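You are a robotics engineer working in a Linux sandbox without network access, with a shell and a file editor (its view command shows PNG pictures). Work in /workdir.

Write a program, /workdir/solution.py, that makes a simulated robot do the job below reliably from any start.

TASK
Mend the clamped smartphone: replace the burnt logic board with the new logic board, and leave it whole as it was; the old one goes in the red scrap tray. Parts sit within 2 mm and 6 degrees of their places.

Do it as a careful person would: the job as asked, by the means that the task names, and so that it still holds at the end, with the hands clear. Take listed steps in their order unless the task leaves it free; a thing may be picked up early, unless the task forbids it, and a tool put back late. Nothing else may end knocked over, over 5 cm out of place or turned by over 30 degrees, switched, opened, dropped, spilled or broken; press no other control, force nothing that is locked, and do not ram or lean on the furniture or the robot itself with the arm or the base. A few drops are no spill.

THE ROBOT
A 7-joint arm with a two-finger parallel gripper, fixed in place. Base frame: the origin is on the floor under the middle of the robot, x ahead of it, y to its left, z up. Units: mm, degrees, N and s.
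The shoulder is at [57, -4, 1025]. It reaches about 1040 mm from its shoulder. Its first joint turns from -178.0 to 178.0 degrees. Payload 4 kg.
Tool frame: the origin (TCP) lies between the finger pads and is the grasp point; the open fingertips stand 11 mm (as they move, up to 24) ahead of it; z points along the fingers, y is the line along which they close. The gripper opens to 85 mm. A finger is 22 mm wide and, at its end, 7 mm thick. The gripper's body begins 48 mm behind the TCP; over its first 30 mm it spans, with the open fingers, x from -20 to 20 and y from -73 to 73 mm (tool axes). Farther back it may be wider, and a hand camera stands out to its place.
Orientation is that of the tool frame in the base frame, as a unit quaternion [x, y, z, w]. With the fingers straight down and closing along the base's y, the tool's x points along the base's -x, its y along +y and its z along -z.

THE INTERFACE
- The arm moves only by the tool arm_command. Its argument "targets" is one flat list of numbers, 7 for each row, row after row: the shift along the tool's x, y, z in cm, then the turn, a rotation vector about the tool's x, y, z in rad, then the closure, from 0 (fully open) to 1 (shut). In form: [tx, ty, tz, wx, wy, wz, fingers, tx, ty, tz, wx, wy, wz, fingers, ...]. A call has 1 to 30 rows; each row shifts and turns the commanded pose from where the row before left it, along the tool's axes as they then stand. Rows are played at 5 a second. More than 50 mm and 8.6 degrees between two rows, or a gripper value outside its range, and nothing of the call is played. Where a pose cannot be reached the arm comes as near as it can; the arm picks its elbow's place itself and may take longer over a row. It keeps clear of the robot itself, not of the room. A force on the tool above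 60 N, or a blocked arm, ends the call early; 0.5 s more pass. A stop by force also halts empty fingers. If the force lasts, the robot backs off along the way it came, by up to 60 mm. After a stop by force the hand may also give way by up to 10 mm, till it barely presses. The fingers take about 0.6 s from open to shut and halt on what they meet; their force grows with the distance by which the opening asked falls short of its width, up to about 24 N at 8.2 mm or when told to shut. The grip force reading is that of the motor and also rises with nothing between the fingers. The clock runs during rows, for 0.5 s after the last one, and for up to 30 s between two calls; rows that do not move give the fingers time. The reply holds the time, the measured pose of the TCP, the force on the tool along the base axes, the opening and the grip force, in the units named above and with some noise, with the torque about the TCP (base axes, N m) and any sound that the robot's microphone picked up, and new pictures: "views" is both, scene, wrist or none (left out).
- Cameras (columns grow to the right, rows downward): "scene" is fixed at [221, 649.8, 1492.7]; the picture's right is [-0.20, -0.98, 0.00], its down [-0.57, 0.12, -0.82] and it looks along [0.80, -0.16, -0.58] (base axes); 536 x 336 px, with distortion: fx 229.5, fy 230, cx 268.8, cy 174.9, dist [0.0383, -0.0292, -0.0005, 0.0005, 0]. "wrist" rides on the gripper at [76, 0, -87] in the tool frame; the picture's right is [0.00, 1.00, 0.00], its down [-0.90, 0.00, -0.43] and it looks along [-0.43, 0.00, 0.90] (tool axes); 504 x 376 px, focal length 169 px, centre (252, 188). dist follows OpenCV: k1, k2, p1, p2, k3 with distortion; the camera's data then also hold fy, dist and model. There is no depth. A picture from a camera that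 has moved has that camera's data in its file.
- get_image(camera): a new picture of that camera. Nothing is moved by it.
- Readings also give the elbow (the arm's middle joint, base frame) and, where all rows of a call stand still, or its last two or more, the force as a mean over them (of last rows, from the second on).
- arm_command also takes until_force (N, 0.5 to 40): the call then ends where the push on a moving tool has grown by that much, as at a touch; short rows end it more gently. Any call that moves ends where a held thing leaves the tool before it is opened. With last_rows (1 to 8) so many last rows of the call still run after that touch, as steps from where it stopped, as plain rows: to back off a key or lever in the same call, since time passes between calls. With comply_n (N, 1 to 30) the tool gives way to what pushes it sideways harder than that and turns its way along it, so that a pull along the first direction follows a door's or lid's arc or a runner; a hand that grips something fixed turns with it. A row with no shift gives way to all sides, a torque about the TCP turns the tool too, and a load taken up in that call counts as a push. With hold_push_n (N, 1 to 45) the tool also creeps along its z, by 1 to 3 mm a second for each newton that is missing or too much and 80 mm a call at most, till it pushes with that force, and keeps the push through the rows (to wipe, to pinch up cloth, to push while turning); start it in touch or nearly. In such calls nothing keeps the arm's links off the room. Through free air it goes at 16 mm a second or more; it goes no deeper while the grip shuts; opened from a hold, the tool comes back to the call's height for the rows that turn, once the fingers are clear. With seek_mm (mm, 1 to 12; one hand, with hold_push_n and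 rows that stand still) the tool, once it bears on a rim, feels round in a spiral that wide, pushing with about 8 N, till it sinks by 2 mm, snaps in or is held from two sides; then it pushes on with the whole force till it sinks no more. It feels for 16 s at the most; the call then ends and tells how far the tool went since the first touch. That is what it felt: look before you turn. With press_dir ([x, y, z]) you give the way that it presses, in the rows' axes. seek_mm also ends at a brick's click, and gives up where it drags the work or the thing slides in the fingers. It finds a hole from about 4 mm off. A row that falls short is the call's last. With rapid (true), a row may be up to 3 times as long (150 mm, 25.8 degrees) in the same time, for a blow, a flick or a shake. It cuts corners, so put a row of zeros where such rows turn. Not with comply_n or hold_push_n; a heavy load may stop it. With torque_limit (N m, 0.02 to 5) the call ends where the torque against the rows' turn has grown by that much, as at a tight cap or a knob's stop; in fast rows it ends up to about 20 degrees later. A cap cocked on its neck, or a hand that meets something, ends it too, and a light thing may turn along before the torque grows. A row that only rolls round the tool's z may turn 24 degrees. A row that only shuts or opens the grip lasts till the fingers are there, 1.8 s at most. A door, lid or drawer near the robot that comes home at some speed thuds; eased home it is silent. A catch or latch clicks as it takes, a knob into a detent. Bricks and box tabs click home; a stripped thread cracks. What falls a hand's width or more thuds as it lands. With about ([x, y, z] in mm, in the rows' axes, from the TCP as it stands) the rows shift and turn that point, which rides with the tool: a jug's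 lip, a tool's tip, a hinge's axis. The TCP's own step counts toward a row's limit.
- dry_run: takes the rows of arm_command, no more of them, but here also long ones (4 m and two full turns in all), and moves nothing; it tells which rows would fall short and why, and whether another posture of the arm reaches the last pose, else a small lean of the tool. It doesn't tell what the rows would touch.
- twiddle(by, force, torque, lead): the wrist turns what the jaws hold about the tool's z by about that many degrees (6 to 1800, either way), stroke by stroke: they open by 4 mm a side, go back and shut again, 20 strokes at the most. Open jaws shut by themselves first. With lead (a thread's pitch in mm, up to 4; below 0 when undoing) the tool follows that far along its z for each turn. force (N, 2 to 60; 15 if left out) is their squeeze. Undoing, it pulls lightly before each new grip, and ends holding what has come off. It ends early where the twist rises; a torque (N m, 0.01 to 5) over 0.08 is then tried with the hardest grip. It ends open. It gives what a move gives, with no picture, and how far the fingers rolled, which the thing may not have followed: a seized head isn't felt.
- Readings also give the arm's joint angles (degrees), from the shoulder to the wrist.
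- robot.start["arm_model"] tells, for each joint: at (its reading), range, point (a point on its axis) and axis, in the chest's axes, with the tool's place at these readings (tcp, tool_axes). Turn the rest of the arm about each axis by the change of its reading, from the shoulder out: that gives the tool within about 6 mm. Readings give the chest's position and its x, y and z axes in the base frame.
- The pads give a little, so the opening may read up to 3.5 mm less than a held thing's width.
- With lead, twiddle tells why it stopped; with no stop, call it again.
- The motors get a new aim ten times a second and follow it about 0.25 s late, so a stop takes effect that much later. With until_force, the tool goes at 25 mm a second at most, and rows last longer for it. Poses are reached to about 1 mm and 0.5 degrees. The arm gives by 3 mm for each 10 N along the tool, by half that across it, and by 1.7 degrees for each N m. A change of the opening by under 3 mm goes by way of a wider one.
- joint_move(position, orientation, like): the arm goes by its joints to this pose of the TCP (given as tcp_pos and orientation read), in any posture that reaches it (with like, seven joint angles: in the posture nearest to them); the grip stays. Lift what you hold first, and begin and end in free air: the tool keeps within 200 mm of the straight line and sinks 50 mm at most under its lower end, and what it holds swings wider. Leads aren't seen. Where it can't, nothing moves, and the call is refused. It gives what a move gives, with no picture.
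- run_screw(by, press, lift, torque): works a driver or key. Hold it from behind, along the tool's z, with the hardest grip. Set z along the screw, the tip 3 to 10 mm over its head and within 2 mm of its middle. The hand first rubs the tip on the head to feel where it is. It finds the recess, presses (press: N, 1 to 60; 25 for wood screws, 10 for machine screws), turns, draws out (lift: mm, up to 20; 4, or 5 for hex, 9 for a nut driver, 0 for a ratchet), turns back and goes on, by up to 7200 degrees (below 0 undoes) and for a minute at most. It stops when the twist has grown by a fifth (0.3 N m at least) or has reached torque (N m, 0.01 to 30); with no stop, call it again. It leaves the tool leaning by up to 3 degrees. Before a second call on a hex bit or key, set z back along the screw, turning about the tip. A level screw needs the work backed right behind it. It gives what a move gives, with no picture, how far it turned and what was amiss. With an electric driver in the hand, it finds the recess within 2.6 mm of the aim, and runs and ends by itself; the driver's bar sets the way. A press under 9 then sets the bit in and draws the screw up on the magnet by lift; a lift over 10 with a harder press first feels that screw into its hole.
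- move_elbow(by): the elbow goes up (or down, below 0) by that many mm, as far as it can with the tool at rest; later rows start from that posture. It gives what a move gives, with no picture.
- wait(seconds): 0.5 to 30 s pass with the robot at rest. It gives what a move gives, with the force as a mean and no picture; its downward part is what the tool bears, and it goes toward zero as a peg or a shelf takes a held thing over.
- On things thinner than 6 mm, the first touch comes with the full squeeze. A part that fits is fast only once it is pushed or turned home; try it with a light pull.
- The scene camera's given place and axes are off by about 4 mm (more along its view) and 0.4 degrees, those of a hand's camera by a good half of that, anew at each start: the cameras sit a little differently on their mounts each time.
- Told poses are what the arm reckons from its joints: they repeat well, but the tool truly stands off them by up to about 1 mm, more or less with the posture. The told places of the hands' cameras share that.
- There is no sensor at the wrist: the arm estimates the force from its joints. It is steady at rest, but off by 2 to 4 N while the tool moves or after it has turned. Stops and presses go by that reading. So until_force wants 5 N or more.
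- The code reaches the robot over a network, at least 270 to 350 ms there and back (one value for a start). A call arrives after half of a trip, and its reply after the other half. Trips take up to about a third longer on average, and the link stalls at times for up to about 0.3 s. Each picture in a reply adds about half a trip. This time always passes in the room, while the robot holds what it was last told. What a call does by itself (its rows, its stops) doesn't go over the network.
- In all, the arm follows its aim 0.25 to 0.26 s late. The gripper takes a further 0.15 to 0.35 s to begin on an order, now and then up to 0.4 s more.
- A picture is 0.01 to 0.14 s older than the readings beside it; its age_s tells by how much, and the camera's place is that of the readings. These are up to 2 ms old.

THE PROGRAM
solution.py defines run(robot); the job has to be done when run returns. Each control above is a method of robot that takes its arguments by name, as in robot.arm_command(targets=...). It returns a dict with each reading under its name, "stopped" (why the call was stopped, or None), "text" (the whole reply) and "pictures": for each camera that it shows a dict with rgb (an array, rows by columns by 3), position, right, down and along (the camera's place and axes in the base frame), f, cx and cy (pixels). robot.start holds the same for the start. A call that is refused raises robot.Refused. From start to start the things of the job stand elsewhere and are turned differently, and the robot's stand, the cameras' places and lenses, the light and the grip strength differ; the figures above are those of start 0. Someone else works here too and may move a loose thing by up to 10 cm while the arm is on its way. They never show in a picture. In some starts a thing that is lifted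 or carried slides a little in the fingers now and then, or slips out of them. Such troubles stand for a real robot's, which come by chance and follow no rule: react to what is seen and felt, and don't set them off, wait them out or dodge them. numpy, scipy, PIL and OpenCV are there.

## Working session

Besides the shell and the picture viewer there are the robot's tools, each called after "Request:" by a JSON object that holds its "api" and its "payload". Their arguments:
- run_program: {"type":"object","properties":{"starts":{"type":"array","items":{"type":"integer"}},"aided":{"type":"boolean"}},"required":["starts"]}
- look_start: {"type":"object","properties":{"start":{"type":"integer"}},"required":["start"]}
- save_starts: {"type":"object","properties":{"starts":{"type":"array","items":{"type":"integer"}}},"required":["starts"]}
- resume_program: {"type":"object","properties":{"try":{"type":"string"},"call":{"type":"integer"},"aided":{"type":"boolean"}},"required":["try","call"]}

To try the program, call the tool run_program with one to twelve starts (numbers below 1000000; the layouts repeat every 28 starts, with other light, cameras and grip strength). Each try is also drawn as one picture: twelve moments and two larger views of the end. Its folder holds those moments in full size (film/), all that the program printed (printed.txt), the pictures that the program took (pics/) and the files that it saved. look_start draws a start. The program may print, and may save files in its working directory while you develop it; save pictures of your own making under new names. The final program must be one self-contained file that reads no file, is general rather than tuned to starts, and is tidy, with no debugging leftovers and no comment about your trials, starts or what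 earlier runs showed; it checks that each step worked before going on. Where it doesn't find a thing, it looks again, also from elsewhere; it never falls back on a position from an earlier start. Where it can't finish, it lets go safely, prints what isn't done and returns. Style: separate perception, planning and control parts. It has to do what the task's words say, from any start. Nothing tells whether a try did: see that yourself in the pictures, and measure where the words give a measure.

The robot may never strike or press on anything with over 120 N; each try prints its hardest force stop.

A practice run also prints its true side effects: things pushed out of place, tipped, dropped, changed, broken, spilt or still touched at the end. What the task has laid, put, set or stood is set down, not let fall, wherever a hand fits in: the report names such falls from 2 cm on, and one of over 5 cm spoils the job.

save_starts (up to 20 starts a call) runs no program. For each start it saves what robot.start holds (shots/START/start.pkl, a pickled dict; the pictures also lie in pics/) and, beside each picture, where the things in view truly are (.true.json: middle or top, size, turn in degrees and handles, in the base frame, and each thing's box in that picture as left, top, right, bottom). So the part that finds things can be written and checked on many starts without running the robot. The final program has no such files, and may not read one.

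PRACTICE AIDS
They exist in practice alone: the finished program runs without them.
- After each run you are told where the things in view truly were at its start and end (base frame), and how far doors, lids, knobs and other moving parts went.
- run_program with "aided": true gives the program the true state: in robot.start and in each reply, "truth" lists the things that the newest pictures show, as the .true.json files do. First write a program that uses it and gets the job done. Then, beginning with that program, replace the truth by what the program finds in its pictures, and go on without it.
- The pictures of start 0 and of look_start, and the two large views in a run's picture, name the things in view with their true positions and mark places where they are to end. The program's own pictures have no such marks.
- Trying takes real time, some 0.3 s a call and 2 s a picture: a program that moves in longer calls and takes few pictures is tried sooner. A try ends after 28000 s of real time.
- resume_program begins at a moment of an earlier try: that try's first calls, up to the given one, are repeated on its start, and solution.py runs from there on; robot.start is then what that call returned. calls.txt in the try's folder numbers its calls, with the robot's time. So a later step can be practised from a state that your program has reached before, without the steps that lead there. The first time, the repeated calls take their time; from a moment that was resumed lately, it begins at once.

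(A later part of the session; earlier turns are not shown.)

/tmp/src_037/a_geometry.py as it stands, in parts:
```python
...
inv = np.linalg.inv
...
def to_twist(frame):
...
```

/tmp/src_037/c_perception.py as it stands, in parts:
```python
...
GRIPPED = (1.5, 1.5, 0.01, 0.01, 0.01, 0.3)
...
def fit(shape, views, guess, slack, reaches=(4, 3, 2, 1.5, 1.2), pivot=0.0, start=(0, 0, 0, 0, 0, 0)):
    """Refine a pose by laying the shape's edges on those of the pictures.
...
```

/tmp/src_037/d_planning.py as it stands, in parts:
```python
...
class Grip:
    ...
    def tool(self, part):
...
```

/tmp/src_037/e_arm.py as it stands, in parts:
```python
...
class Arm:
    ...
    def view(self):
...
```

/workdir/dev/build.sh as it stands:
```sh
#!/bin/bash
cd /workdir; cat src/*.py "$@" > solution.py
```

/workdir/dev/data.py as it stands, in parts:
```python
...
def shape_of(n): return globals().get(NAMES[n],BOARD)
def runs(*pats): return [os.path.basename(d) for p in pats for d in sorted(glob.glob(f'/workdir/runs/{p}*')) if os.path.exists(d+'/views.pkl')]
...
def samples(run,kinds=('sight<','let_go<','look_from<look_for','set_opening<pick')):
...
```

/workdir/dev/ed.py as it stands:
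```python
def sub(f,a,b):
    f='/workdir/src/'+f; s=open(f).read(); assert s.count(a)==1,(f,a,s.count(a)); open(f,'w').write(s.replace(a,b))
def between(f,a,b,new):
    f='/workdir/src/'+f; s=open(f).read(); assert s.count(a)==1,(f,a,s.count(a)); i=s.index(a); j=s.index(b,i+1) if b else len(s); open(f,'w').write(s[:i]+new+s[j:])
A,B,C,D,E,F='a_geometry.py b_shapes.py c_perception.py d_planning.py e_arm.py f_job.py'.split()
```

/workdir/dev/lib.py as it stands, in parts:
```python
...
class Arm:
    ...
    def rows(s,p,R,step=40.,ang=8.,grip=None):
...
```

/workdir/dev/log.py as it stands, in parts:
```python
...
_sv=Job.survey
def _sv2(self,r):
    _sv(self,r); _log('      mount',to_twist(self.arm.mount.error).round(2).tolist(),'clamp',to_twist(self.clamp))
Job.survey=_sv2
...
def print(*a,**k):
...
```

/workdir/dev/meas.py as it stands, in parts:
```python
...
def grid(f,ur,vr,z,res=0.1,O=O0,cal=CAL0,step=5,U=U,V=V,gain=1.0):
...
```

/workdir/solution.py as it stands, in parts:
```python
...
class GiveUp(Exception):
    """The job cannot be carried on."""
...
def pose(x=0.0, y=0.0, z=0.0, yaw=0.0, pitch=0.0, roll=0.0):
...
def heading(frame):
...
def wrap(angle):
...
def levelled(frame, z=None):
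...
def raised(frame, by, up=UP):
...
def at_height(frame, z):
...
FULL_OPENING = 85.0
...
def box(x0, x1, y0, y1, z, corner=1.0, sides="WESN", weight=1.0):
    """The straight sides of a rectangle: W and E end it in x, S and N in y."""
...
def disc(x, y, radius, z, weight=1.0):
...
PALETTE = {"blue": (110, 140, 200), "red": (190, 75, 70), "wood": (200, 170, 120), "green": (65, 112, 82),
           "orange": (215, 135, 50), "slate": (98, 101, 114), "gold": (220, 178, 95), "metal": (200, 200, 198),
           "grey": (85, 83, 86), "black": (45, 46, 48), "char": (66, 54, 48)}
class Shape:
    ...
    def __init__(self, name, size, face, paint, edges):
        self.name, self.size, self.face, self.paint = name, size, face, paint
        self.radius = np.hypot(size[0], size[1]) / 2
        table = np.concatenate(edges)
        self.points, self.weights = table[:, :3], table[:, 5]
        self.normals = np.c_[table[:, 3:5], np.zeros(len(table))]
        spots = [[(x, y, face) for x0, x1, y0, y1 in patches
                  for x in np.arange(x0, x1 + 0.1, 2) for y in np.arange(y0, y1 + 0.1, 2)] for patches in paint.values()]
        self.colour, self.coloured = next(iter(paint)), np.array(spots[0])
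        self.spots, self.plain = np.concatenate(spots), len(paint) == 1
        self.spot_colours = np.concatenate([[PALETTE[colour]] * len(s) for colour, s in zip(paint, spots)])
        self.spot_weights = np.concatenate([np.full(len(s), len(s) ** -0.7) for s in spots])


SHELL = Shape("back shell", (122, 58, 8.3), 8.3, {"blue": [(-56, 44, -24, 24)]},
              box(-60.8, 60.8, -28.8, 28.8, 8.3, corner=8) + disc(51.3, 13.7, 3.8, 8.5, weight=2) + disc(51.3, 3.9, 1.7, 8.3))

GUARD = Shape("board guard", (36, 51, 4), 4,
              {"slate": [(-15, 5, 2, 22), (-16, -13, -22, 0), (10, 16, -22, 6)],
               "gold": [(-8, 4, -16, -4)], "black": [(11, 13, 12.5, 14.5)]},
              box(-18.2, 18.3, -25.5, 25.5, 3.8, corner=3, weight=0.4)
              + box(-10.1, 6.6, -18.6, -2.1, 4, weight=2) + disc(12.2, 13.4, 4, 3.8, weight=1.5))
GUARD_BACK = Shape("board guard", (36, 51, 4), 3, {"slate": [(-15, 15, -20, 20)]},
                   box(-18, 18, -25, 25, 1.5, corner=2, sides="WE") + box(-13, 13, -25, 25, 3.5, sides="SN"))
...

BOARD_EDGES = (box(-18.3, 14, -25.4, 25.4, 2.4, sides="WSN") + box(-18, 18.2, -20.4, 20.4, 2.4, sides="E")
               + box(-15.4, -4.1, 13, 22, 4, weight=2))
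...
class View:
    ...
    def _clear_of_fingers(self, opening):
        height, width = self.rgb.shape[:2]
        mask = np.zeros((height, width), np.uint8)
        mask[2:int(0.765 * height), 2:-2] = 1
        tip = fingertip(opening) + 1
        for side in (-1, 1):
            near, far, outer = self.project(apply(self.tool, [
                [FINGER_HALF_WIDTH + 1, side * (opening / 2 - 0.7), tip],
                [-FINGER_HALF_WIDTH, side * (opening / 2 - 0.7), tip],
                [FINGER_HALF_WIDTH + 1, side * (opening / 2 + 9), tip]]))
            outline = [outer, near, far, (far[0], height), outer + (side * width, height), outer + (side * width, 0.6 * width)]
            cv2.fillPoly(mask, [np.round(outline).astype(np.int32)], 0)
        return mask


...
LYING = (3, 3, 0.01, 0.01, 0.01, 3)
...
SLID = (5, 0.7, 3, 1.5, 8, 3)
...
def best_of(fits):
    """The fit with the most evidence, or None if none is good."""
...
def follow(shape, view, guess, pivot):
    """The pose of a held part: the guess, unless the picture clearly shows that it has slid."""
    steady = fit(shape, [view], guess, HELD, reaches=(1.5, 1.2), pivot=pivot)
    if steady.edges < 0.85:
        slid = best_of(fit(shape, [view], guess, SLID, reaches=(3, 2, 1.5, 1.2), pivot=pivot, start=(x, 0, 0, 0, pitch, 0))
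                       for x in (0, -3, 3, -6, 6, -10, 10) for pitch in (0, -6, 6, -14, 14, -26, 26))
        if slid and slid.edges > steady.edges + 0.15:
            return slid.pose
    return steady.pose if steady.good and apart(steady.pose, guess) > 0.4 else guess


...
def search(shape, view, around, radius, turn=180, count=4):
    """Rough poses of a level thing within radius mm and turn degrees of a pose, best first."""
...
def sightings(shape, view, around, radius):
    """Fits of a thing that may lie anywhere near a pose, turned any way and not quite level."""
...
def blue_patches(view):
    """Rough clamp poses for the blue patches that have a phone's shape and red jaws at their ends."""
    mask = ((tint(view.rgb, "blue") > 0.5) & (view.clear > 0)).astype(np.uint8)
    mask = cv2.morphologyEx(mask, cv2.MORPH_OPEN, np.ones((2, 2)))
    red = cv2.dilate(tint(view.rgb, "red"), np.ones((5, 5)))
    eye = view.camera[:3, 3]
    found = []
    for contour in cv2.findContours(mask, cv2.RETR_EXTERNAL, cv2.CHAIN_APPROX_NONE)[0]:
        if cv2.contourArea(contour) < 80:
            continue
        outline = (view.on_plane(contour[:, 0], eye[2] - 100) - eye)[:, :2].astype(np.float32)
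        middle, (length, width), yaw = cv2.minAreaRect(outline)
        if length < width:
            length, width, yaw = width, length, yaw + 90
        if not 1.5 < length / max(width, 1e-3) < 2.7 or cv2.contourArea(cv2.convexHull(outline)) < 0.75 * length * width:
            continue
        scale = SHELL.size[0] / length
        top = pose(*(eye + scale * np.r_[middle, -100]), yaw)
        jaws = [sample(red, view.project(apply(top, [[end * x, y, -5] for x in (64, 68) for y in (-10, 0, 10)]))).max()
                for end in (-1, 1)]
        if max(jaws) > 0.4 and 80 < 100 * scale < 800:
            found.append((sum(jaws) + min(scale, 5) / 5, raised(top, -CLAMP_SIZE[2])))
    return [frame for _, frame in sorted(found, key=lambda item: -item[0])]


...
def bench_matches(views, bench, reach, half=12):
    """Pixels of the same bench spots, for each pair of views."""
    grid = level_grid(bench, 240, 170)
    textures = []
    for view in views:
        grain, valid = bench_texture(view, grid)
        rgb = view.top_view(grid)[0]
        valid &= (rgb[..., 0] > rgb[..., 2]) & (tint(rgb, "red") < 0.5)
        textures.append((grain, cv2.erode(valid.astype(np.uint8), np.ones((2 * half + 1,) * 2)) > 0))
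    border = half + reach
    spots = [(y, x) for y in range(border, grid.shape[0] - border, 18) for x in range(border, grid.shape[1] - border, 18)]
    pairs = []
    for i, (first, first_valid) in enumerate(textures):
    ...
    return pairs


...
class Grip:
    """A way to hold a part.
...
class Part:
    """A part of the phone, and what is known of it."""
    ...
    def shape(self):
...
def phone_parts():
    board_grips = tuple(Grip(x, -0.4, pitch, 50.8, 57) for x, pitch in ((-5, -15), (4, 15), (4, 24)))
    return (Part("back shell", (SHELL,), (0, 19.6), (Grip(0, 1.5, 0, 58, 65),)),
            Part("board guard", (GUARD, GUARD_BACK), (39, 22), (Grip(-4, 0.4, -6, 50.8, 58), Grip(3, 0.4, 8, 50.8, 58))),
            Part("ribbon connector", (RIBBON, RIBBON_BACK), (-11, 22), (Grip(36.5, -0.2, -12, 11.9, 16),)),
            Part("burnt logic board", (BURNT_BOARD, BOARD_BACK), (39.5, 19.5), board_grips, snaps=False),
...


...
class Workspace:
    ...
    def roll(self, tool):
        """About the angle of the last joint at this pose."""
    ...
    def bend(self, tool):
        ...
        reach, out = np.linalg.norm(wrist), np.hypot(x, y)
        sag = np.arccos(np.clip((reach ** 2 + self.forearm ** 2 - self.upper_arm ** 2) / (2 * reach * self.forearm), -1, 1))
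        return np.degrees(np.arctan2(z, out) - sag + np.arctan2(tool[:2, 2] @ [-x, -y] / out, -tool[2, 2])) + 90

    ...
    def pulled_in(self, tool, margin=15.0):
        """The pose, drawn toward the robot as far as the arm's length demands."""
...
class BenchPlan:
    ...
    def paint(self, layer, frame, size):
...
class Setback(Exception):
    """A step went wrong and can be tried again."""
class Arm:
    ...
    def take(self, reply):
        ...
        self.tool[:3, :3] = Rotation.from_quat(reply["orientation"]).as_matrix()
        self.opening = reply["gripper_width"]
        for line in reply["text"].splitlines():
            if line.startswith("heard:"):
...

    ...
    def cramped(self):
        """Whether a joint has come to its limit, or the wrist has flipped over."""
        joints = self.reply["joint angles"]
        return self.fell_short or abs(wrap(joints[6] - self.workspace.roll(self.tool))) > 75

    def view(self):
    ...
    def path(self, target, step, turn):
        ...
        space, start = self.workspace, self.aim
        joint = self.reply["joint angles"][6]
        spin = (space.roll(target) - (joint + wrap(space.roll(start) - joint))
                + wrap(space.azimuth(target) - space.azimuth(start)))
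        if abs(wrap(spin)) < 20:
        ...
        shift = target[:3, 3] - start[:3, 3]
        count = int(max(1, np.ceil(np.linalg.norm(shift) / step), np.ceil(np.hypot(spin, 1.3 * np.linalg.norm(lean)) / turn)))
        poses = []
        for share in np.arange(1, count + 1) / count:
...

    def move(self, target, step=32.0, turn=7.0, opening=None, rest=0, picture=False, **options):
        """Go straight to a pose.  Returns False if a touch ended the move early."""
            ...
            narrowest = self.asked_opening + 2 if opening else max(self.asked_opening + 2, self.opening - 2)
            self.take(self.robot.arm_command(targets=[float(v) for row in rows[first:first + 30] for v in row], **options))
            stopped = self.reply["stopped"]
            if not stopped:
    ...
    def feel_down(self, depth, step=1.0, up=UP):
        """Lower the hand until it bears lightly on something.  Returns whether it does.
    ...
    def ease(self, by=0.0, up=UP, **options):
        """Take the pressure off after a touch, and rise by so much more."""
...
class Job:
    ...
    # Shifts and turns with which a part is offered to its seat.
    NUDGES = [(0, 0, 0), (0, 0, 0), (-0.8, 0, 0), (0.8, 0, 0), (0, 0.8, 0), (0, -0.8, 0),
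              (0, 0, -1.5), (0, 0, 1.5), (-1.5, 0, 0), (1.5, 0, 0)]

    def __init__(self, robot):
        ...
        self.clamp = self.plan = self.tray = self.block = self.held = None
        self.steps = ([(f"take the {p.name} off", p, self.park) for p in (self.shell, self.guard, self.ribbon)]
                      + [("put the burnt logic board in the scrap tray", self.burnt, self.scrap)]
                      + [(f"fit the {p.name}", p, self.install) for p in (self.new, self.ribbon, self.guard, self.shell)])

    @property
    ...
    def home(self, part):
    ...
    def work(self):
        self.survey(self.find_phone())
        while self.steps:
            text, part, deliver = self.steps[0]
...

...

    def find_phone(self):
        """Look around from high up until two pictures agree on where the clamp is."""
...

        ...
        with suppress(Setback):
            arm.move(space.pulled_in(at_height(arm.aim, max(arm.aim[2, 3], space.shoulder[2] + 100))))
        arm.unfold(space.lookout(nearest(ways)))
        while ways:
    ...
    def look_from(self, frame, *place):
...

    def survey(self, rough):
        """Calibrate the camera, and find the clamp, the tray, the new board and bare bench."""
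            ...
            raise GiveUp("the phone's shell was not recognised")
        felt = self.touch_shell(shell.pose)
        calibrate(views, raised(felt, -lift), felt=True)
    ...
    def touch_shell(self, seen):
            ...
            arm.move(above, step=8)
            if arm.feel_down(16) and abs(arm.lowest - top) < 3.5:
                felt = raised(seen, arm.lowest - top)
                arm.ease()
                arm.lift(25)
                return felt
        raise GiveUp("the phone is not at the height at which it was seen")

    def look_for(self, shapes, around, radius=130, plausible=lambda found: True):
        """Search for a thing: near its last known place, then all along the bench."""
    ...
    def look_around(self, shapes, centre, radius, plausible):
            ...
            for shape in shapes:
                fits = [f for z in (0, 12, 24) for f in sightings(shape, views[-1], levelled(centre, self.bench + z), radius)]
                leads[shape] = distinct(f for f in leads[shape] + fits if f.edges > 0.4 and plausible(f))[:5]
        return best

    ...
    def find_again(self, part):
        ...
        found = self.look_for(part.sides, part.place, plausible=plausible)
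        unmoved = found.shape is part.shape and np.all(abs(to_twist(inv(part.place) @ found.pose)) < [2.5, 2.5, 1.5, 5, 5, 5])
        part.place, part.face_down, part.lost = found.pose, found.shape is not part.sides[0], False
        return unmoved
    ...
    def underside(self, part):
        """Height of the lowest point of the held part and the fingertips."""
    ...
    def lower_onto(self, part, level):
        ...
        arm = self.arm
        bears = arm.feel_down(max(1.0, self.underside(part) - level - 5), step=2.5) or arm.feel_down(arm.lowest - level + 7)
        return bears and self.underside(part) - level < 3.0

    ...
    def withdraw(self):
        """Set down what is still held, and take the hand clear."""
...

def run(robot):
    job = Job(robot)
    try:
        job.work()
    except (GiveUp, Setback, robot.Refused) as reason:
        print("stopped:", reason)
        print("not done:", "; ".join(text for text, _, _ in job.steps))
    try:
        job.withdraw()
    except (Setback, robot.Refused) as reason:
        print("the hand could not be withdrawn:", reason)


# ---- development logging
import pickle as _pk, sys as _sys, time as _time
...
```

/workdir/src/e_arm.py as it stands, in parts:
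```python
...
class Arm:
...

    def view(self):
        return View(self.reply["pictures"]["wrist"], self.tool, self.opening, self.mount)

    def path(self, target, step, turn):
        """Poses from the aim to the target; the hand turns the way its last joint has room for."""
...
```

```bash
cd /workdir; cat > /tmp/hz.py <<'EOF'
exec(open('/workdir/dev/data.py').read())
import copy
S=[s for r in runs('035','036','037') for s in samples(r,kinds=('set_opening<pick',)) if 'logic' in s[3]]
print(len(S))
def var(shape,dz_out,dz_chip):
    s=copy.copy(shape); p=s.points.copy(); chip=p[:,2]>3.5
    p[~chip,2]+=dz_out; p[chip,2]+=dz_chip; s.points=p; return s
for dzo,dzc in [(0,0),(0.5,0),(-0.5,0),(0,0.5),(0,-0.5),(0.5,0.5),(-0.5,-0.5)]:
    res={}
    for run,n,kind,name,v,p,rel in S:
        sh=var(shape_of(name),dzo,dzc)
        f=fit(sh,[v],p,GRIPPED,reaches=(3,2,1.5,1.2))
        pitch=int(round(np.degrees(np.arcsin(v.tool[2,0]))/3)*3)
        res.setdefault((name[:3],pitch),[]).append(np.r_[to_twist(inv(p)@f.pose)[:2],f.edges])
    print(dzo,dzc,' | '.join(f"{k} n{len(x)} {np.mean(x,0)} sd{np.std(x,0)[0]:.2f}" for k,x in sorted(res.items()) if len(x)>1))
EOF
python3 /tmp/hz.py
```

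```text
95
0 0 ('bur', -15) n37 [ 0.46 -0.01  0.85] sd0.66 | ('new', -15) n26 [0.04 0.   0.88] sd0.82 | ('new', 12) n3 [ 0.57 -0.03  0.92] sd0.64 | ('new', 15) n21 [-0.21 -0.18  0.86] sd0.49 | ('new', 24) n7 [-0.04 -0.21  0.87] sd0.25
0.5 0 ('bur', -15) n37 [ 0.15 -0.03  0.87] sd0.63 | ('new', -15) n26 [-0.26 -0.    0.88] sd0.84 | ('new', 12) n3 [0.58 0.03 0.89] sd0.63 | ('new', 15) n21 [-0.31 -0.18  0.86] sd0.49 | ('new', 24) n7 [-0.09 -0.21  0.87] sd0.24
-0.5 0 ('bur', -15) n37 [0.55 0.   0.75] sd0.65 | ('new', -15) n26 [0.34 0.   0.82] sd0.74 | ('new', 12) n3 [ 0.56 -0.13  0.9 ] sd0.64 | ('new', 15) n21 [-0.11 -0.18  0.86] sd0.51 | ('new', 24) n7 [ 0.02 -0.21  0.87] sd0.27
0 0.5 ('bur', -15) n37 [ 0.24 -0.08  0.77] sd0.65 | ('new', -15) n26 [-0.19  0.01  0.82] sd0.74 | ('new', 12) n3 [0.57 0.15 0.91] sd0.64 | ('new', 15) n21 [-0.29 -0.19  0.85] sd0.50 | ('new', 24) n7 [-0.08 -0.21  0.87] sd0.26
0 -0.5 ('bur', -15) n37 [0.59 0.05 0.85] sd0.61 | ('new', -15) n26 [0.28 0.01 0.88] sd0.83 | ('new', 12) n3 [ 0.56 -0.2   0.91] sd0.64 | ('new', 15) n21 [-0.14 -0.17  0.86] sd0.51 | ('new', 24) n7 [ 0.01 -0.21  0.87] sd0.26
0.5 0.5 ('bur', -15) n37 [-0.03 -0.09  0.85] sd0.66 | ('new', -15) n26 [-0.5   0.01  0.87] sd0.81 | ('new', 12) n3 [0.58 0.2  0.91] sd0.64 | ('new', 15) n21 [-0.39 -0.19  0.85] sd0.48 | ('new', 24) n7 [-0.14 -0.2   0.87] sd0.24
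-0.5 -0.5 ('bur', -15) n37 [0.8  0.08 0.81] sd0.64 | ('new', -15) n26 [0.58 0.01 0.87] sd0.83 | ('new', 12) n3 [ 0.56 -0.29  0.91] sd0.64 | ('new', 15) n21 [-0.04 -0.17  0.87] sd0.51 | ('new', 24) n7 [ 0.06 -0.21  0.87] sd0.26
```

```bash
cd /workdir; dev/build.sh; awk 'length>120{print FILENAME": "FNR": "length}' src/*.py; python3 - <<'EOF'
import ast,collections,re
src=open('/workdir/solution.py').read(); t=ast.parse(src)
words=collections.Counter(re.findall(r'[A-Za-z_][A-Za-z_0-9]*',src))
for n in ast.walk(t):
    if isinstance(n,(ast.FunctionDef,ast.ClassDef)) and words[n.name]<2: print('unused def',n.name)
    if isinstance(n,ast.FunctionDef):
        names=collections.Counter(x.id for x in ast.walk(n) if isinstance(x,ast.Name) and isinstance(x.ctx,ast.Load))
        for x in ast.walk(n):
            if isinstance(x,ast.Name) and isinstance(x.ctx,ast.Store) and not names[x.id] and x.id!='_': print('unused local',n.name,x.id)
        for a in n.args.args:
            if not names[a.arg] and a.arg!='self': print('unused arg',n.name,a.arg)
        if n.end_lineno-n.lineno>30: print('long',n.name,n.end_lineno-n.lineno)
for n in t.body:
    if isinstance(n,ast.Assign):
        for x in ast.walk(n):
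            if isinstance(x,ast.Name) and isinstance(x.ctx,ast.Store) and words[x.id]<2: print('unused const',x.id)
st=collections.Counter(x.attr for x in ast.walk(t) if isinstance(x,ast.Attribute) and isinstance(x.ctx,ast.Store))
ld=collections.Counter(x.attr for x in ast.walk(t) if isinstance(x,ast.Attribute) and isinstance(x.ctx,ast.Load))
print([a for a in st if not ld[a]])
print([k for k in PALETTE] if 0 else '')
EOF
grep -n '"wood"\|"char"\|"grey"\|"slate"' solution.py | wc -l
```

```text
src/b_shapes.py: 61: 121
src/b_shapes.py: 69: 126
src/c_perception.py: 59: 127
src/c_perception.py: 237: 123
src/c_perception.py: 306: 121
src/c_perception.py: 353: 122
src/d_planning.py: 92: 121
src/d_planning.py: 138: 124
src/e_arm.py: 54: 126
src/e_arm.py: 73: 123
src/f_job.py: 24: 122
src/f_job.py: 85: 127
src/f_job.py: 152: 126
src/f_job.py: 179: 126
src/f_job.py: 384: 124
long move 31
[]

9
```

```bash
cd /workdir; cat > /tmp/ed1.py <<'EOF'
exec(open('/workdir/dev/ed.py').read())
# line lengths
sub(B,'''        spots = [[(x, y, face) for x0, x1, y0, y1 in patches
                  for x in np.arange(x0, x1 + 0.1, 2) for y in np.arange(y0, y1 + 0.1, 2)] for patches in paint.values()]
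''','''        spots = [[(x, y, face) for x0, x1, y0, y1 in patches
                  for x in np.arange(x0, x1 + 0.1, 2) for y in np.arange(y0, y1 + 0.1, 2)]
                 for patches in paint.values()]
''')
sub(B,'''              box(-60.8, 60.8, -28.8, 28.8, 8.3, corner=8) + disc(51.3, 13.7, 3.8, 8.5, weight=2) + disc(51.3, 3.9, 1.7, 8.3))
''','''              box(-60.8, 60.8, -28.8, 28.8, 8.3, corner=8)
              + disc(51.3, 13.7, 3.8, 8.5, weight=2) + disc(51.3, 3.9, 1.7, 8.3))
''')
sub(B,'''BOARD_EDGES = (box(-18.3, 14, -25.4, 25.4, 2.4, sides="WSN") + box(-18, 18.2, -20.4, 20.4, 2.4, sides="E")''',
      '''BOARD_EDGES = (box(-18.3, 14, -25.4, 25.4, 2.8, sides="WSN") + box(-18, 18.2, -20.4, 20.4, 2.8, sides="E")''')
sub(C,'''            outline = [outer, near, far, (far[0], height), outer + (side * width, height), outer + (side * width, 0.6 * width)]
''','''            outline = [outer, near, far, (far[0], height),
                       outer + (side * width, height), outer + (side * width, 0.6 * width)]
''')
sub(C,'''        slid = best_of(fit(shape, [view], guess, SLID, reaches=(3, 2, 1.5, 1.2), pivot=pivot, start=(x, 0, 0, 0, pitch, 0))
                       for x in (0, -3, 3, -6, 6, -10, 10) for pitch in (0, -6, 6, -14, 14, -26, 26))
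''','''        slides = [(x, 0, 0, 0, pitch, 0) for x in (0, -3, 3, -6, 6, -10, 10) for pitch in (0, -6, 6, -14, 14, -26, 26)]
        slid = best_of(fit(shape, [view], guess, SLID, reaches=(3, 2, 1.5, 1.2), pivot=pivot, start=s) for s in slides)
''')
sub(C,'''        if not 1.5 < length / max(width, 1e-3) < 2.7 or cv2.contourArea(cv2.convexHull(outline)) < 0.75 * length * width:
''','''        boxy = cv2.contourArea(cv2.convexHull(outline)) >= 0.75 * length * width
        if not (boxy and 1.5 < length / max(width, 1e-3) < 2.7):
''')
sub(C,'''    spots = [(y, x) for y in range(border, grid.shape[0] - border, 18) for x in range(border, grid.shape[1] - border, 18)]
''','''    rows, columns = grid.shape[:2]
    spots = [(y, x) for y in range(border, rows - border, 18) for x in range(border, columns - border, 18)]
''')
sub(D,'''            Part("board guard", (GUARD, GUARD_BACK), (39, 22), (Grip(-4, 0.4, -6, 50.8, 58), Grip(3, 0.4, 8, 50.8, 58))),
''','''            Part("board guard", (GUARD, GUARD_BACK), (39, 22), guard_grips),
''')
sub(D,'''    board_grips = tuple(''','''    guard_grips = tuple(Grip(x, 0.4, pitch, 50.8, 58) for x, pitch in ((-4, -6), (3, 8)))
    board_grips = tuple(''')
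sub(D,'''        sag = np.arccos(np.clip((reach ** 2 + self.forearm ** 2 - self.upper_arm ** 2) / (2 * reach * self.forearm), -1, 1))
''','''        cosine = (reach ** 2 + self.forearm ** 2 - self.upper_arm ** 2) / (2 * reach * self.forearm)
        sag = np.arccos(np.clip(cosine, -1, 1))
''')
sub(E,'''        joints = self.reply["joint angles"]
        return self.fell_short or abs(wrap(joints[6] - self.workspace.roll(self.tool))) > 75
''','''        return self.fell_short or abs(wrap(self.last_joint - self.workspace.roll(self.tool))) > 75
''')
sub(E,'''        self.opening = reply["gripper_width"]
''','''        self.opening, self.last_joint = reply["gripper_width"], reply["joint angles"][6]
''')
sub(E,'''        joint = self.reply["joint angles"][6]
        spin = (space.roll(target) - (joint + wrap(space.roll(start) - joint))
''','''        spin = (space.roll(target) - (self.last_joint + wrap(space.roll(start) - self.last_joint))
''')
sub(E,'''        count = int(max(1, np.ceil(np.linalg.norm(shift) / step), np.ceil(np.hypot(spin, 1.3 * np.linalg.norm(lean)) / turn)))
''','''        count = int(np.ceil(max(1, np.linalg.norm(shift) / step, np.hypot(spin, 1.3 * np.linalg.norm(lean)) / turn)))
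''')
sub(E,'''            self.take(self.robot.arm_command(targets=[float(v) for row in rows[first:first + 30] for v in row], **options))
''','''            self.take(self.robot.arm_command(targets=np.ravel(rows[first:first + 30]).tolist(), **options))
''')
sub(F,'''        self.steps = ([(f"take the {p.name} off", p, self.park) for p in (self.shell, self.guard, self.ribbon)]
                      + [("put the burnt logic board in the scrap tray", self.burnt, self.scrap)]
                      + [(f"fit the {p.name}", p, self.install) for p in (self.new, self.ribbon, self.guard, self.shell)])
''','''        layers = [self.shell, self.guard, self.ribbon]
        self.steps = ([(f"take the {part.name} off", part, self.park) for part in layers]
                      + [("put the burnt logic board in the scrap tray", self.burnt, self.scrap)]
                      + [(f"fit the {part.name}", part, self.install) for part in [self.new] + layers[::-1]])
''')
sub(F,'''        self.survey(self.find_phone())
''','''        self.get_bearings()
''')
sub(F,'''    def find_phone(self):''','''    def get_bearings(self):
        """Find the phone and survey the bench; after a setback, anew and from other viewpoints."""
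        for aside in (0, -25, 25):
            self.arm.mount.error = np.eye(4)
            try:
                return self.survey(self.find_phone(), [(x + aside, *rest) for x, *rest in self.SURVEY])
            except Setback as setback:
                print("survey:", setback)
        raise GiveUp("the bench could not be surveyed")

    def find_phone(self):''')
sub(F,'''            arm.move(space.pulled_in(at_height(arm.aim, max(arm.aim[2, 3], space.shoulder[2] + 100))))
''','''            high = at_height(arm.aim, max(arm.aim[2, 3], space.shoulder[2] + 100))
            arm.move(space.pulled_in(high), opening=FULL_OPENING)
''')
between(F,'    def survey(self, rough):','        felt = self.touch_shell','''    def survey(self, rough, places):
        """Calibrate the camera, and find the clamp, the tray, the new board and bare bench."""
        coarse = (7, 5, 3, 2, 1.5)
        first = self.look_from(rough, *places[0])
        shell = best_of(fit(SHELL, [first], guess, (5, 5, 15, 0.01, 0.01, 3), coarse)
                        for z in (5, 20, 35) for guess in search(SHELL, first, raised(rough, z), 45, count=2))
        if shell is None:
            raise Setback("the phone's shell was not recognised")
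        lift = self.shell.home[1]
        rough = pose(*shell.pose[:3, 3] - [0, 0, lift], heading(rough))
        views = [first] + [self.look_from(rough, *place) for place in places[1:]]
        bench = calibrate(views, rough)
        if bench is None:
            raise Setback("the camera could not be calibrated")
        shell = best_of(fit(SHELL, views, levelled(shell.pose, bench + lift) @ pose(yaw=yaw), LYING, coarse)
                        for yaw in (0, 180))
        if shell is None:
            raise Setback("the pictures do not agree on the phone's shell")
''')
sub(F,'''            if arm.feel_down(16) and abs(arm.lowest - top) < 3.5:
                felt = raised(seen, arm.lowest - top)
                arm.ease()
                arm.lift(25)
                return felt
        raise GiveUp("the phone is not at the height at which it was seen")
''','''            if arm.feel_down(16) and abs(arm.lowest - top) < 3.5:
                felt = raised(seen, arm.lowest - top)
                arm.ease()
                arm.lift(25)
                return felt
        arm.move(raised(above, 20), step=8)
        raise Setback("the phone is not at the height at which it was seen")
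''')
sub(F,'''                fits = [f for z in (0, 12, 24) for f in sightings(shape, views[-1], levelled(centre, self.bench + z), radius)]
''','''                fits = [f for z in (0, 12, 24)
                        for f in sightings(shape, views[-1], levelled(centre, self.bench + z), radius)]
''')
sub(F,'''        unmoved = found.shape is part.shape and np.all(abs(to_twist(inv(part.place) @ found.pose)) < [2.5, 2.5, 1.5, 5, 5, 5])
''','''        offset = to_twist(inv(part.place) @ found.pose)
        unmoved = found.shape is part.shape and np.all(abs(offset) < [2.5, 2.5, 1.5, 5, 5, 5])
''')
sub(F,'''        bears = arm.feel_down(max(1.0, self.underside(part) - level - 5), step=2.5) or arm.feel_down(arm.lowest - level + 7)
''','''        bears = (arm.feel_down(max(1.0, self.underside(part) - level - 5), step=2.5)
                 or arm.feel_down(arm.lowest - level + 7))
''')
sub(F,'''    NUDGES = [(0, 0, 0), (0, 0, 0), (-0.8, 0, 0), (0.8, 0, 0), (0, 0.8, 0), (0, -0.8, 0),
''','''    NUDGES = [(0, 0, 0), (-0.8, 0, 0), (0, 0, 0), (0.8, 0, 0), (0, 0.8, 0), (0, -0.8, 0),
''')
between(F,'def run(robot):',None,'''def run(robot):
    job = Job(robot)
    try:
        job.work()
    except (GiveUp, Setback, robot.Refused) as reason:
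        print("stopped:", reason)
    finally:
        if job.steps:
            print("not done:", "; ".join(text for text, _, _ in job.steps))
        try:
            job.withdraw()
        except (Setback, robot.Refused) as reason:
            print("the hand could not be withdrawn:", reason)
''')
EOF
python3 /tmp/ed1.py; awk 'length>120{print FILENAME": "FNR": "length}' src/*.py
sed -i 's/^def _sv2(self,r):/def _sv2(self,*r):/; s/_sv(self,r)/_sv(self,*r)/' dev/log.py
cat > /tmp/force.py <<'EOF'

_cal=calibrate; _cn=[0]
def calibrate(*a,**k):
    _cn[0]+=1
    r=_cal(*a,**k)
    return None if _cn[0]==1 else r
_ts=Job.touch_shell; _tn=[0]
def _ts2(self,seen):
    _tn[0]+=1
    return _ts(self,raised(seen,5) if _tn[0]==1 else seen)
Job.touch_shell=_ts2
EOF
dev/build.sh dev/log.py /tmp/force.py; python3 -c "import ast;ast.parse(open('solution.py').read())"
```

```text
(no output)
```

Request:
{"api": "run_program", "payload": {"starts": [67,68], "aided": true}}

```text
start 67: the program crashed; ended at 100 s after 35 calls; force stops 0; side effects: none; picture: runs/038_start67/film.png
truly, at the start (base frame, mm): new logic board middle [387.0, 560.0, 779.0], turned -17.0 degrees; back shell middle [516.0, 474.0, 784.0], turned -45.0 degrees; red scrap tray top [627.0, 342.0, 764.0], turned -45.0 degrees; red scrap tray middle [627.0, 342.0, 769.0], turned -45.0 degrees; board change leaflet middle [853.0, 164.0, 893.0], turned -44.0 degrees
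truly, at the end (base frame, mm): new logic board middle [387.0, 560.0, 779.0], turned -17.0 degrees; back shell middle [516.0, 474.0, 784.0], turned -45.0 degrees; red scrap tray top [627.0, 342.0, 764.0], turned -45.0 degrees; ribbed rest middle [599.0, 528.0, 768.0], turned -45.0 degrees; red scrap tray middle [627.0, 342.0, 769.0], turned -45.0 degrees; small block rest middle [387.0, 560.0, 768.0], turned -17.0 degrees; data cable USB plug middle [555.0, 653.0, 764.0], turned -45.0 degrees; soldering iron cord middle [629.0, 632.0, 765.0]; soldering iron middle [796.0, 563.0, 785.0], turned 45.0 degrees; iron rest middle [788.0, 555.0, 776.0], turned -45.0 degrees; soldering station middle [617.0, 742.0, 783.0], turned -45.0 degrees; sim tray middle [542.0, 749.0, 761.0], turned -124.0 degrees; soldering station dial middle [577.0, 778.0, 780.0], turned to 0.0 degrees (shut 0.0, open 140.0); blue repair board middle [865.0, 473.0, 765.0], turned -36.0 degrees; stencil pouch middle [572.0, 799.0, 761.0], turned -134.0 degrees; gasket card middle [514.0, 815.0, 769.0], turned -132.0 degrees
truly, parts that move: soldering station dial turns from 0 (shut) to 140 (open) degrees: 0 at the start, 0 to 0 on the way, 0 at the end
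survey: the camera could not be calibrated
survey: the phone is not at the height at which it was seen
not done: take the back shell off; take the board guard off; take the ribbon connector off; put the burnt logic board in the scrap tray; fit the new logic board; fit the ribbon connector; fit the board guard; fit the back shell
Traceback (most recent call last):
  File "solution.py", line 1554, in run
    job.work()
    ~~~~~~~~^^
  File "solution.py", line 1059, in work
    self.get_bearings()
    ~~~~~~~~~~~~~~~~~^^
  File "solution.py", line 1073, in get_bearings
    return self.survey(self.find_phone(), [(x + aside, *rest) for x, *rest in self.SURVEY])
                       ~~~~~~~~~~~~~~~^^
  File "solution.py", line 1089, in find_phone
    seen, ways = candidates(arm.view()), list(range(-90, 91, 15))
                            ~~~~~~~~^^
  File "solution.py", line 910, in view
    return View(self.reply["pictures"]["wrist"], self.tool, self.opening, self.mount)
                ~~~~~~~~~~~~~~~~~~~~~~^^^^^^^^^
KeyError: 'wrist'

start 68: the program crashed; ended at 102 s after 35 calls; force stops 0; side effects: none; picture: runs/038_start68/film.png
truly, at the start (base frame, mm): new logic board middle [392.0, 615.0, 779.0], turned -50.0 degrees; back shell middle [516.0, 474.0, 784.0], turned -45.0 degrees; red scrap tray top [627.0, 342.0, 764.0], turned -45.0 degrees; small block rest middle [392.0, 615.0, 768.0], turned -50.0 degrees
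truly, at the end (base frame, mm): new logic board middle [392.0, 615.0, 779.0], turned -50.0 degrees; back shell middle [516.0, 474.0, 784.0], turned -45.0 degrees; red scrap tray top [627.0, 342.0, 764.0], turned -45.0 degrees; ribbed rest middle [599.0, 528.0, 768.0], turned -45.0 degrees; red scrap tray middle [627.0, 342.0, 769.0], turned -45.0 degrees; data cable USB plug middle [555.0, 653.0, 764.0], turned -45.0 degrees; soldering iron cord middle [629.0, 631.0, 765.0]; small block rest middle [392.0, 615.0, 768.0], turned -50.0 degrees; soldering iron middle [796.0, 563.0, 785.0], turned 45.0 degrees; iron rest middle [788.0, 555.0, 776.0], turned -45.0 degrees; soldering station middle [617.0, 742.0, 783.0], turned -45.0 degrees; sim tray middle [543.0, 749.0, 761.0], turned -124.0 degrees; blue repair board middle [865.0, 473.0, 765.0], turned -36.0 degrees; soldering tile middle [891.0, 453.0, 761.0], turned -45.0 degrees; parts tray middle [520.0, 848.0, 770.0], turned -132.0 degrees; glass dish middle [849.0, 707.0, 776.0], turned -45.0 degrees
truly, parts that move: tweezer leg turns from 0 (shut) to 3 (open) degrees: -0 at the start, -0 to -0 on the way, -0 at the end
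survey: the camera could not be calibrated
survey: the phone is not at the height at which it was seen
not done: take the back shell off; take the board guard off; take the ribbon connector off; put the burnt logic board in the scrap tray; fit the new logic board; fit the ribbon connector; fit the board guard; fit the back shell
Traceback (most recent call last):
  File "solution.py", line 1554, in run
    job.work()
    ~~~~~~~~^^
  File "solution.py", line 1059, in work
    self.get_bearings()
    ~~~~~~~~~~~~~~~~~^^
  File "solution.py", line 1073, in get_bearings
    return self.survey(self.find_phone(), [(x + aside, *rest) for x, *rest in self.SURVEY])
                       ~~~~~~~~~~~~~~~^^
  File "solution.py", line 1089, in find_phone
    seen, ways = candidates(arm.view()), list(range(-90, 91, 15))
                            ~~~~~~~~^^
  File "solution.py", line 910, in view
    return View(self.reply["pictures"]["wrist"], self.tool, self.opening, self.mount)
                ~~~~~~~~~~~~~~~~~~~~~~^^^^^^^^^
KeyError: 'wrist'
```

```bash
cd /workdir; cat > /tmp/ed2.py <<'EOF'
exec(open('/workdir/dev/ed.py').read())
sub(E,'''    def view(self):
''','''    def view(self):
        if "wrist" not in self.reply["pictures"]:
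            self.move(self.aim, picture=True)
''')
EOF
python3 /tmp/ed2.py; dev/build.sh dev/log.py /tmp/force.py
```

```text
(no output)
```

Request:
{"api": "run_program", "payload": {"starts": [67,68], "aided": true}}

```text
start 67: the program ran to its end; ended at 472 s after 232 calls; force stops 0; side effects: none; picture: runs/039_start67/film.png
truly, at the start (base frame, mm): new logic board middle [387.0, 560.0, 779.0], turned -17.0 degrees; back shell middle [516.0, 474.0, 784.0], turned -45.0 degrees; red scrap tray top [627.0, 342.0, 764.0], turned -45.0 degrees; red scrap tray middle [627.0, 342.0, 769.0], turned -45.0 degrees; board change leaflet middle [853.0, 164.0, 893.0], turned -44.0 degrees
truly, at the end (base frame, mm): back shell middle [516.0, 474.0, 784.0], turned -45.0 degrees; burnt logic board middle [615.0, 348.0, 767.0], turned -45.0 degrees; red scrap tray top [627.0, 342.0, 764.0], turned -45.0 degrees; ribbed rest middle [599.0, 528.0, 768.0], turned -45.0 degrees; small block rest middle [387.0, 560.0, 768.0], turned -17.0 degrees; red scrap tray middle [627.0, 342.0, 769.0], turned -45.0 degrees; data cable USB plug middle [555.0, 653.0, 764.0], turned -45.0 degrees; soldering iron cord middle [629.0, 632.0, 765.0]; soldering iron middle [796.0, 563.0, 785.0], turned 45.0 degrees; soldering station middle [617.0, 742.0, 783.0], turned -45.0 degrees; sim tray middle [542.0, 749.0, 761.0], turned -124.0 degrees; iron rest middle [788.0, 555.0, 776.0], turned -45.0 degrees; soldering station dial middle [577.0, 778.0, 780.0], turned to 0.0 degrees (shut 0.0, open 140.0); stencil pouch middle [572.0, 799.0, 761.0], turned -134.0 degrees; gasket card middle [514.0, 815.0, 769.0], turned -132.0 degrees; connector strip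 middle [490.0, 814.0, 766.0], turned -42.0 degrees
truly, parts that move: soldering station dial turns from 0 (shut) to 140 (open) degrees: 0 at the start, 0 to 0 on the way, 0 at the end
survey: the camera could not be calibrated
survey: the phone is not at the height at which it was seen
done: take the back shell off
done: take the board guard off
done: take the ribbon connector off
done: put the burnt logic board in the scrap tray
done: fit the new logic board
done: fit the ribbon connector
done: fit the board guard
done: fit the back shell

start 68: the program ran to its end; ended at 479 s after 236 calls; force stops 0; side effects: none; picture: runs/039_start68/film.png
truly, at the start (base frame, mm): new logic board middle [392.0, 615.0, 779.0], turned -50.0 degrees; back shell middle [516.0, 474.0, 784.0], turned -45.0 degrees; red scrap tray top [627.0, 342.0, 764.0], turned -45.0 degrees; small block rest middle [392.0, 615.0, 768.0], turned -50.0 degrees
truly, at the end (base frame, mm): back shell middle [516.0, 474.0, 784.0], turned -45.0 degrees; burnt logic board middle [617.0, 347.0, 767.0], turned -45.0 degrees; red scrap tray top [627.0, 342.0, 764.0], turned -45.0 degrees; ribbed rest middle [599.0, 528.0, 768.0], turned -45.0 degrees; red scrap tray middle [627.0, 342.0, 769.0], turned -45.0 degrees; data cable USB plug middle [555.0, 653.0, 764.0], turned -45.0 degrees; small block rest middle [392.0, 615.0, 768.0], turned -50.0 degrees; soldering iron cord middle [629.0, 631.0, 765.0]; soldering iron middle [796.0, 563.0, 785.0], turned 45.0 degrees; soldering station middle [617.0, 742.0, 783.0], turned -45.0 degrees; sim tray middle [543.0, 749.0, 761.0], turned -124.0 degrees; iron rest middle [788.0, 555.0, 776.0], turned -45.0 degrees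; parts tray middle [520.0, 848.0, 770.0], turned -132.0 degrees; soldering tile middle [891.0, 453.0, 761.0], turned -45.0 degrees; rosin tub lid middle [653.0, 850.0, 784.0], turned -95.0 degrees; data cable middle [359.0, 844.0, 762.0]
truly, parts that move: tweezer leg turns from 0 (shut) to 3 (open) degrees: -0 at the start, -0 to -0 on the way, -0 at the end
survey: the camera could not be calibrated
survey: the phone is not at the height at which it was seen
done: take the back shell off
done: take the board guard off
done: take the ribbon connector off
done: put the burnt logic board in the scrap tray
done: fit the new logic board
done: fit the ribbon connector
done: fit the board guard
done: fit the back shell
```

```bash
cd /workdir; python3 dev/sum.py 039; dev/build.sh; rm -rf /tmp/src_039; cp -r src /tmp/src_039; python3 -c "import ast;ast.parse(open('solution.py').read())"; wc -l solution.py; grep -n -i 'open(\|pickle\|truth\|_log\|trial\|start [0-9]\|TODO\|debug' solution.py; awk 'length>120' solution.py | wc -l; sed -n '/^def run/,$p' solution.py
```

```text
039_start67 t472.3 shell #11!survey: the camera could not be calibrated #33!survey: the phone is not at the height at which it was seen @-1,-87 | guard @-246,-12 | conne @-206,-80 | tray @162,-19 | board | conne | guard | shell 
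039_start68 t479.2 shell #11!survey: the camera could not be calibrated #33!survey: the phone is not at the height at which it was seen @-23,-88 | guard @77,-88 | conne @-114,-63 | tray @164,-19 | board | conne | guard | shell 
1565 solution.py
0
def run(robot):
    job = Job(robot)
    try:
        job.work()
    except (GiveUp, Setback, robot.Refused) as reason:
        print("stopped:", reason)
    finally:
        if job.steps:
            print("not done:", "; ".join(text for text, _, _ in job.steps))
        try:
            job.withdraw()
        except (Setback, robot.Refused) as reason:
            print("the hand could not be withdrawn:", reason)
```

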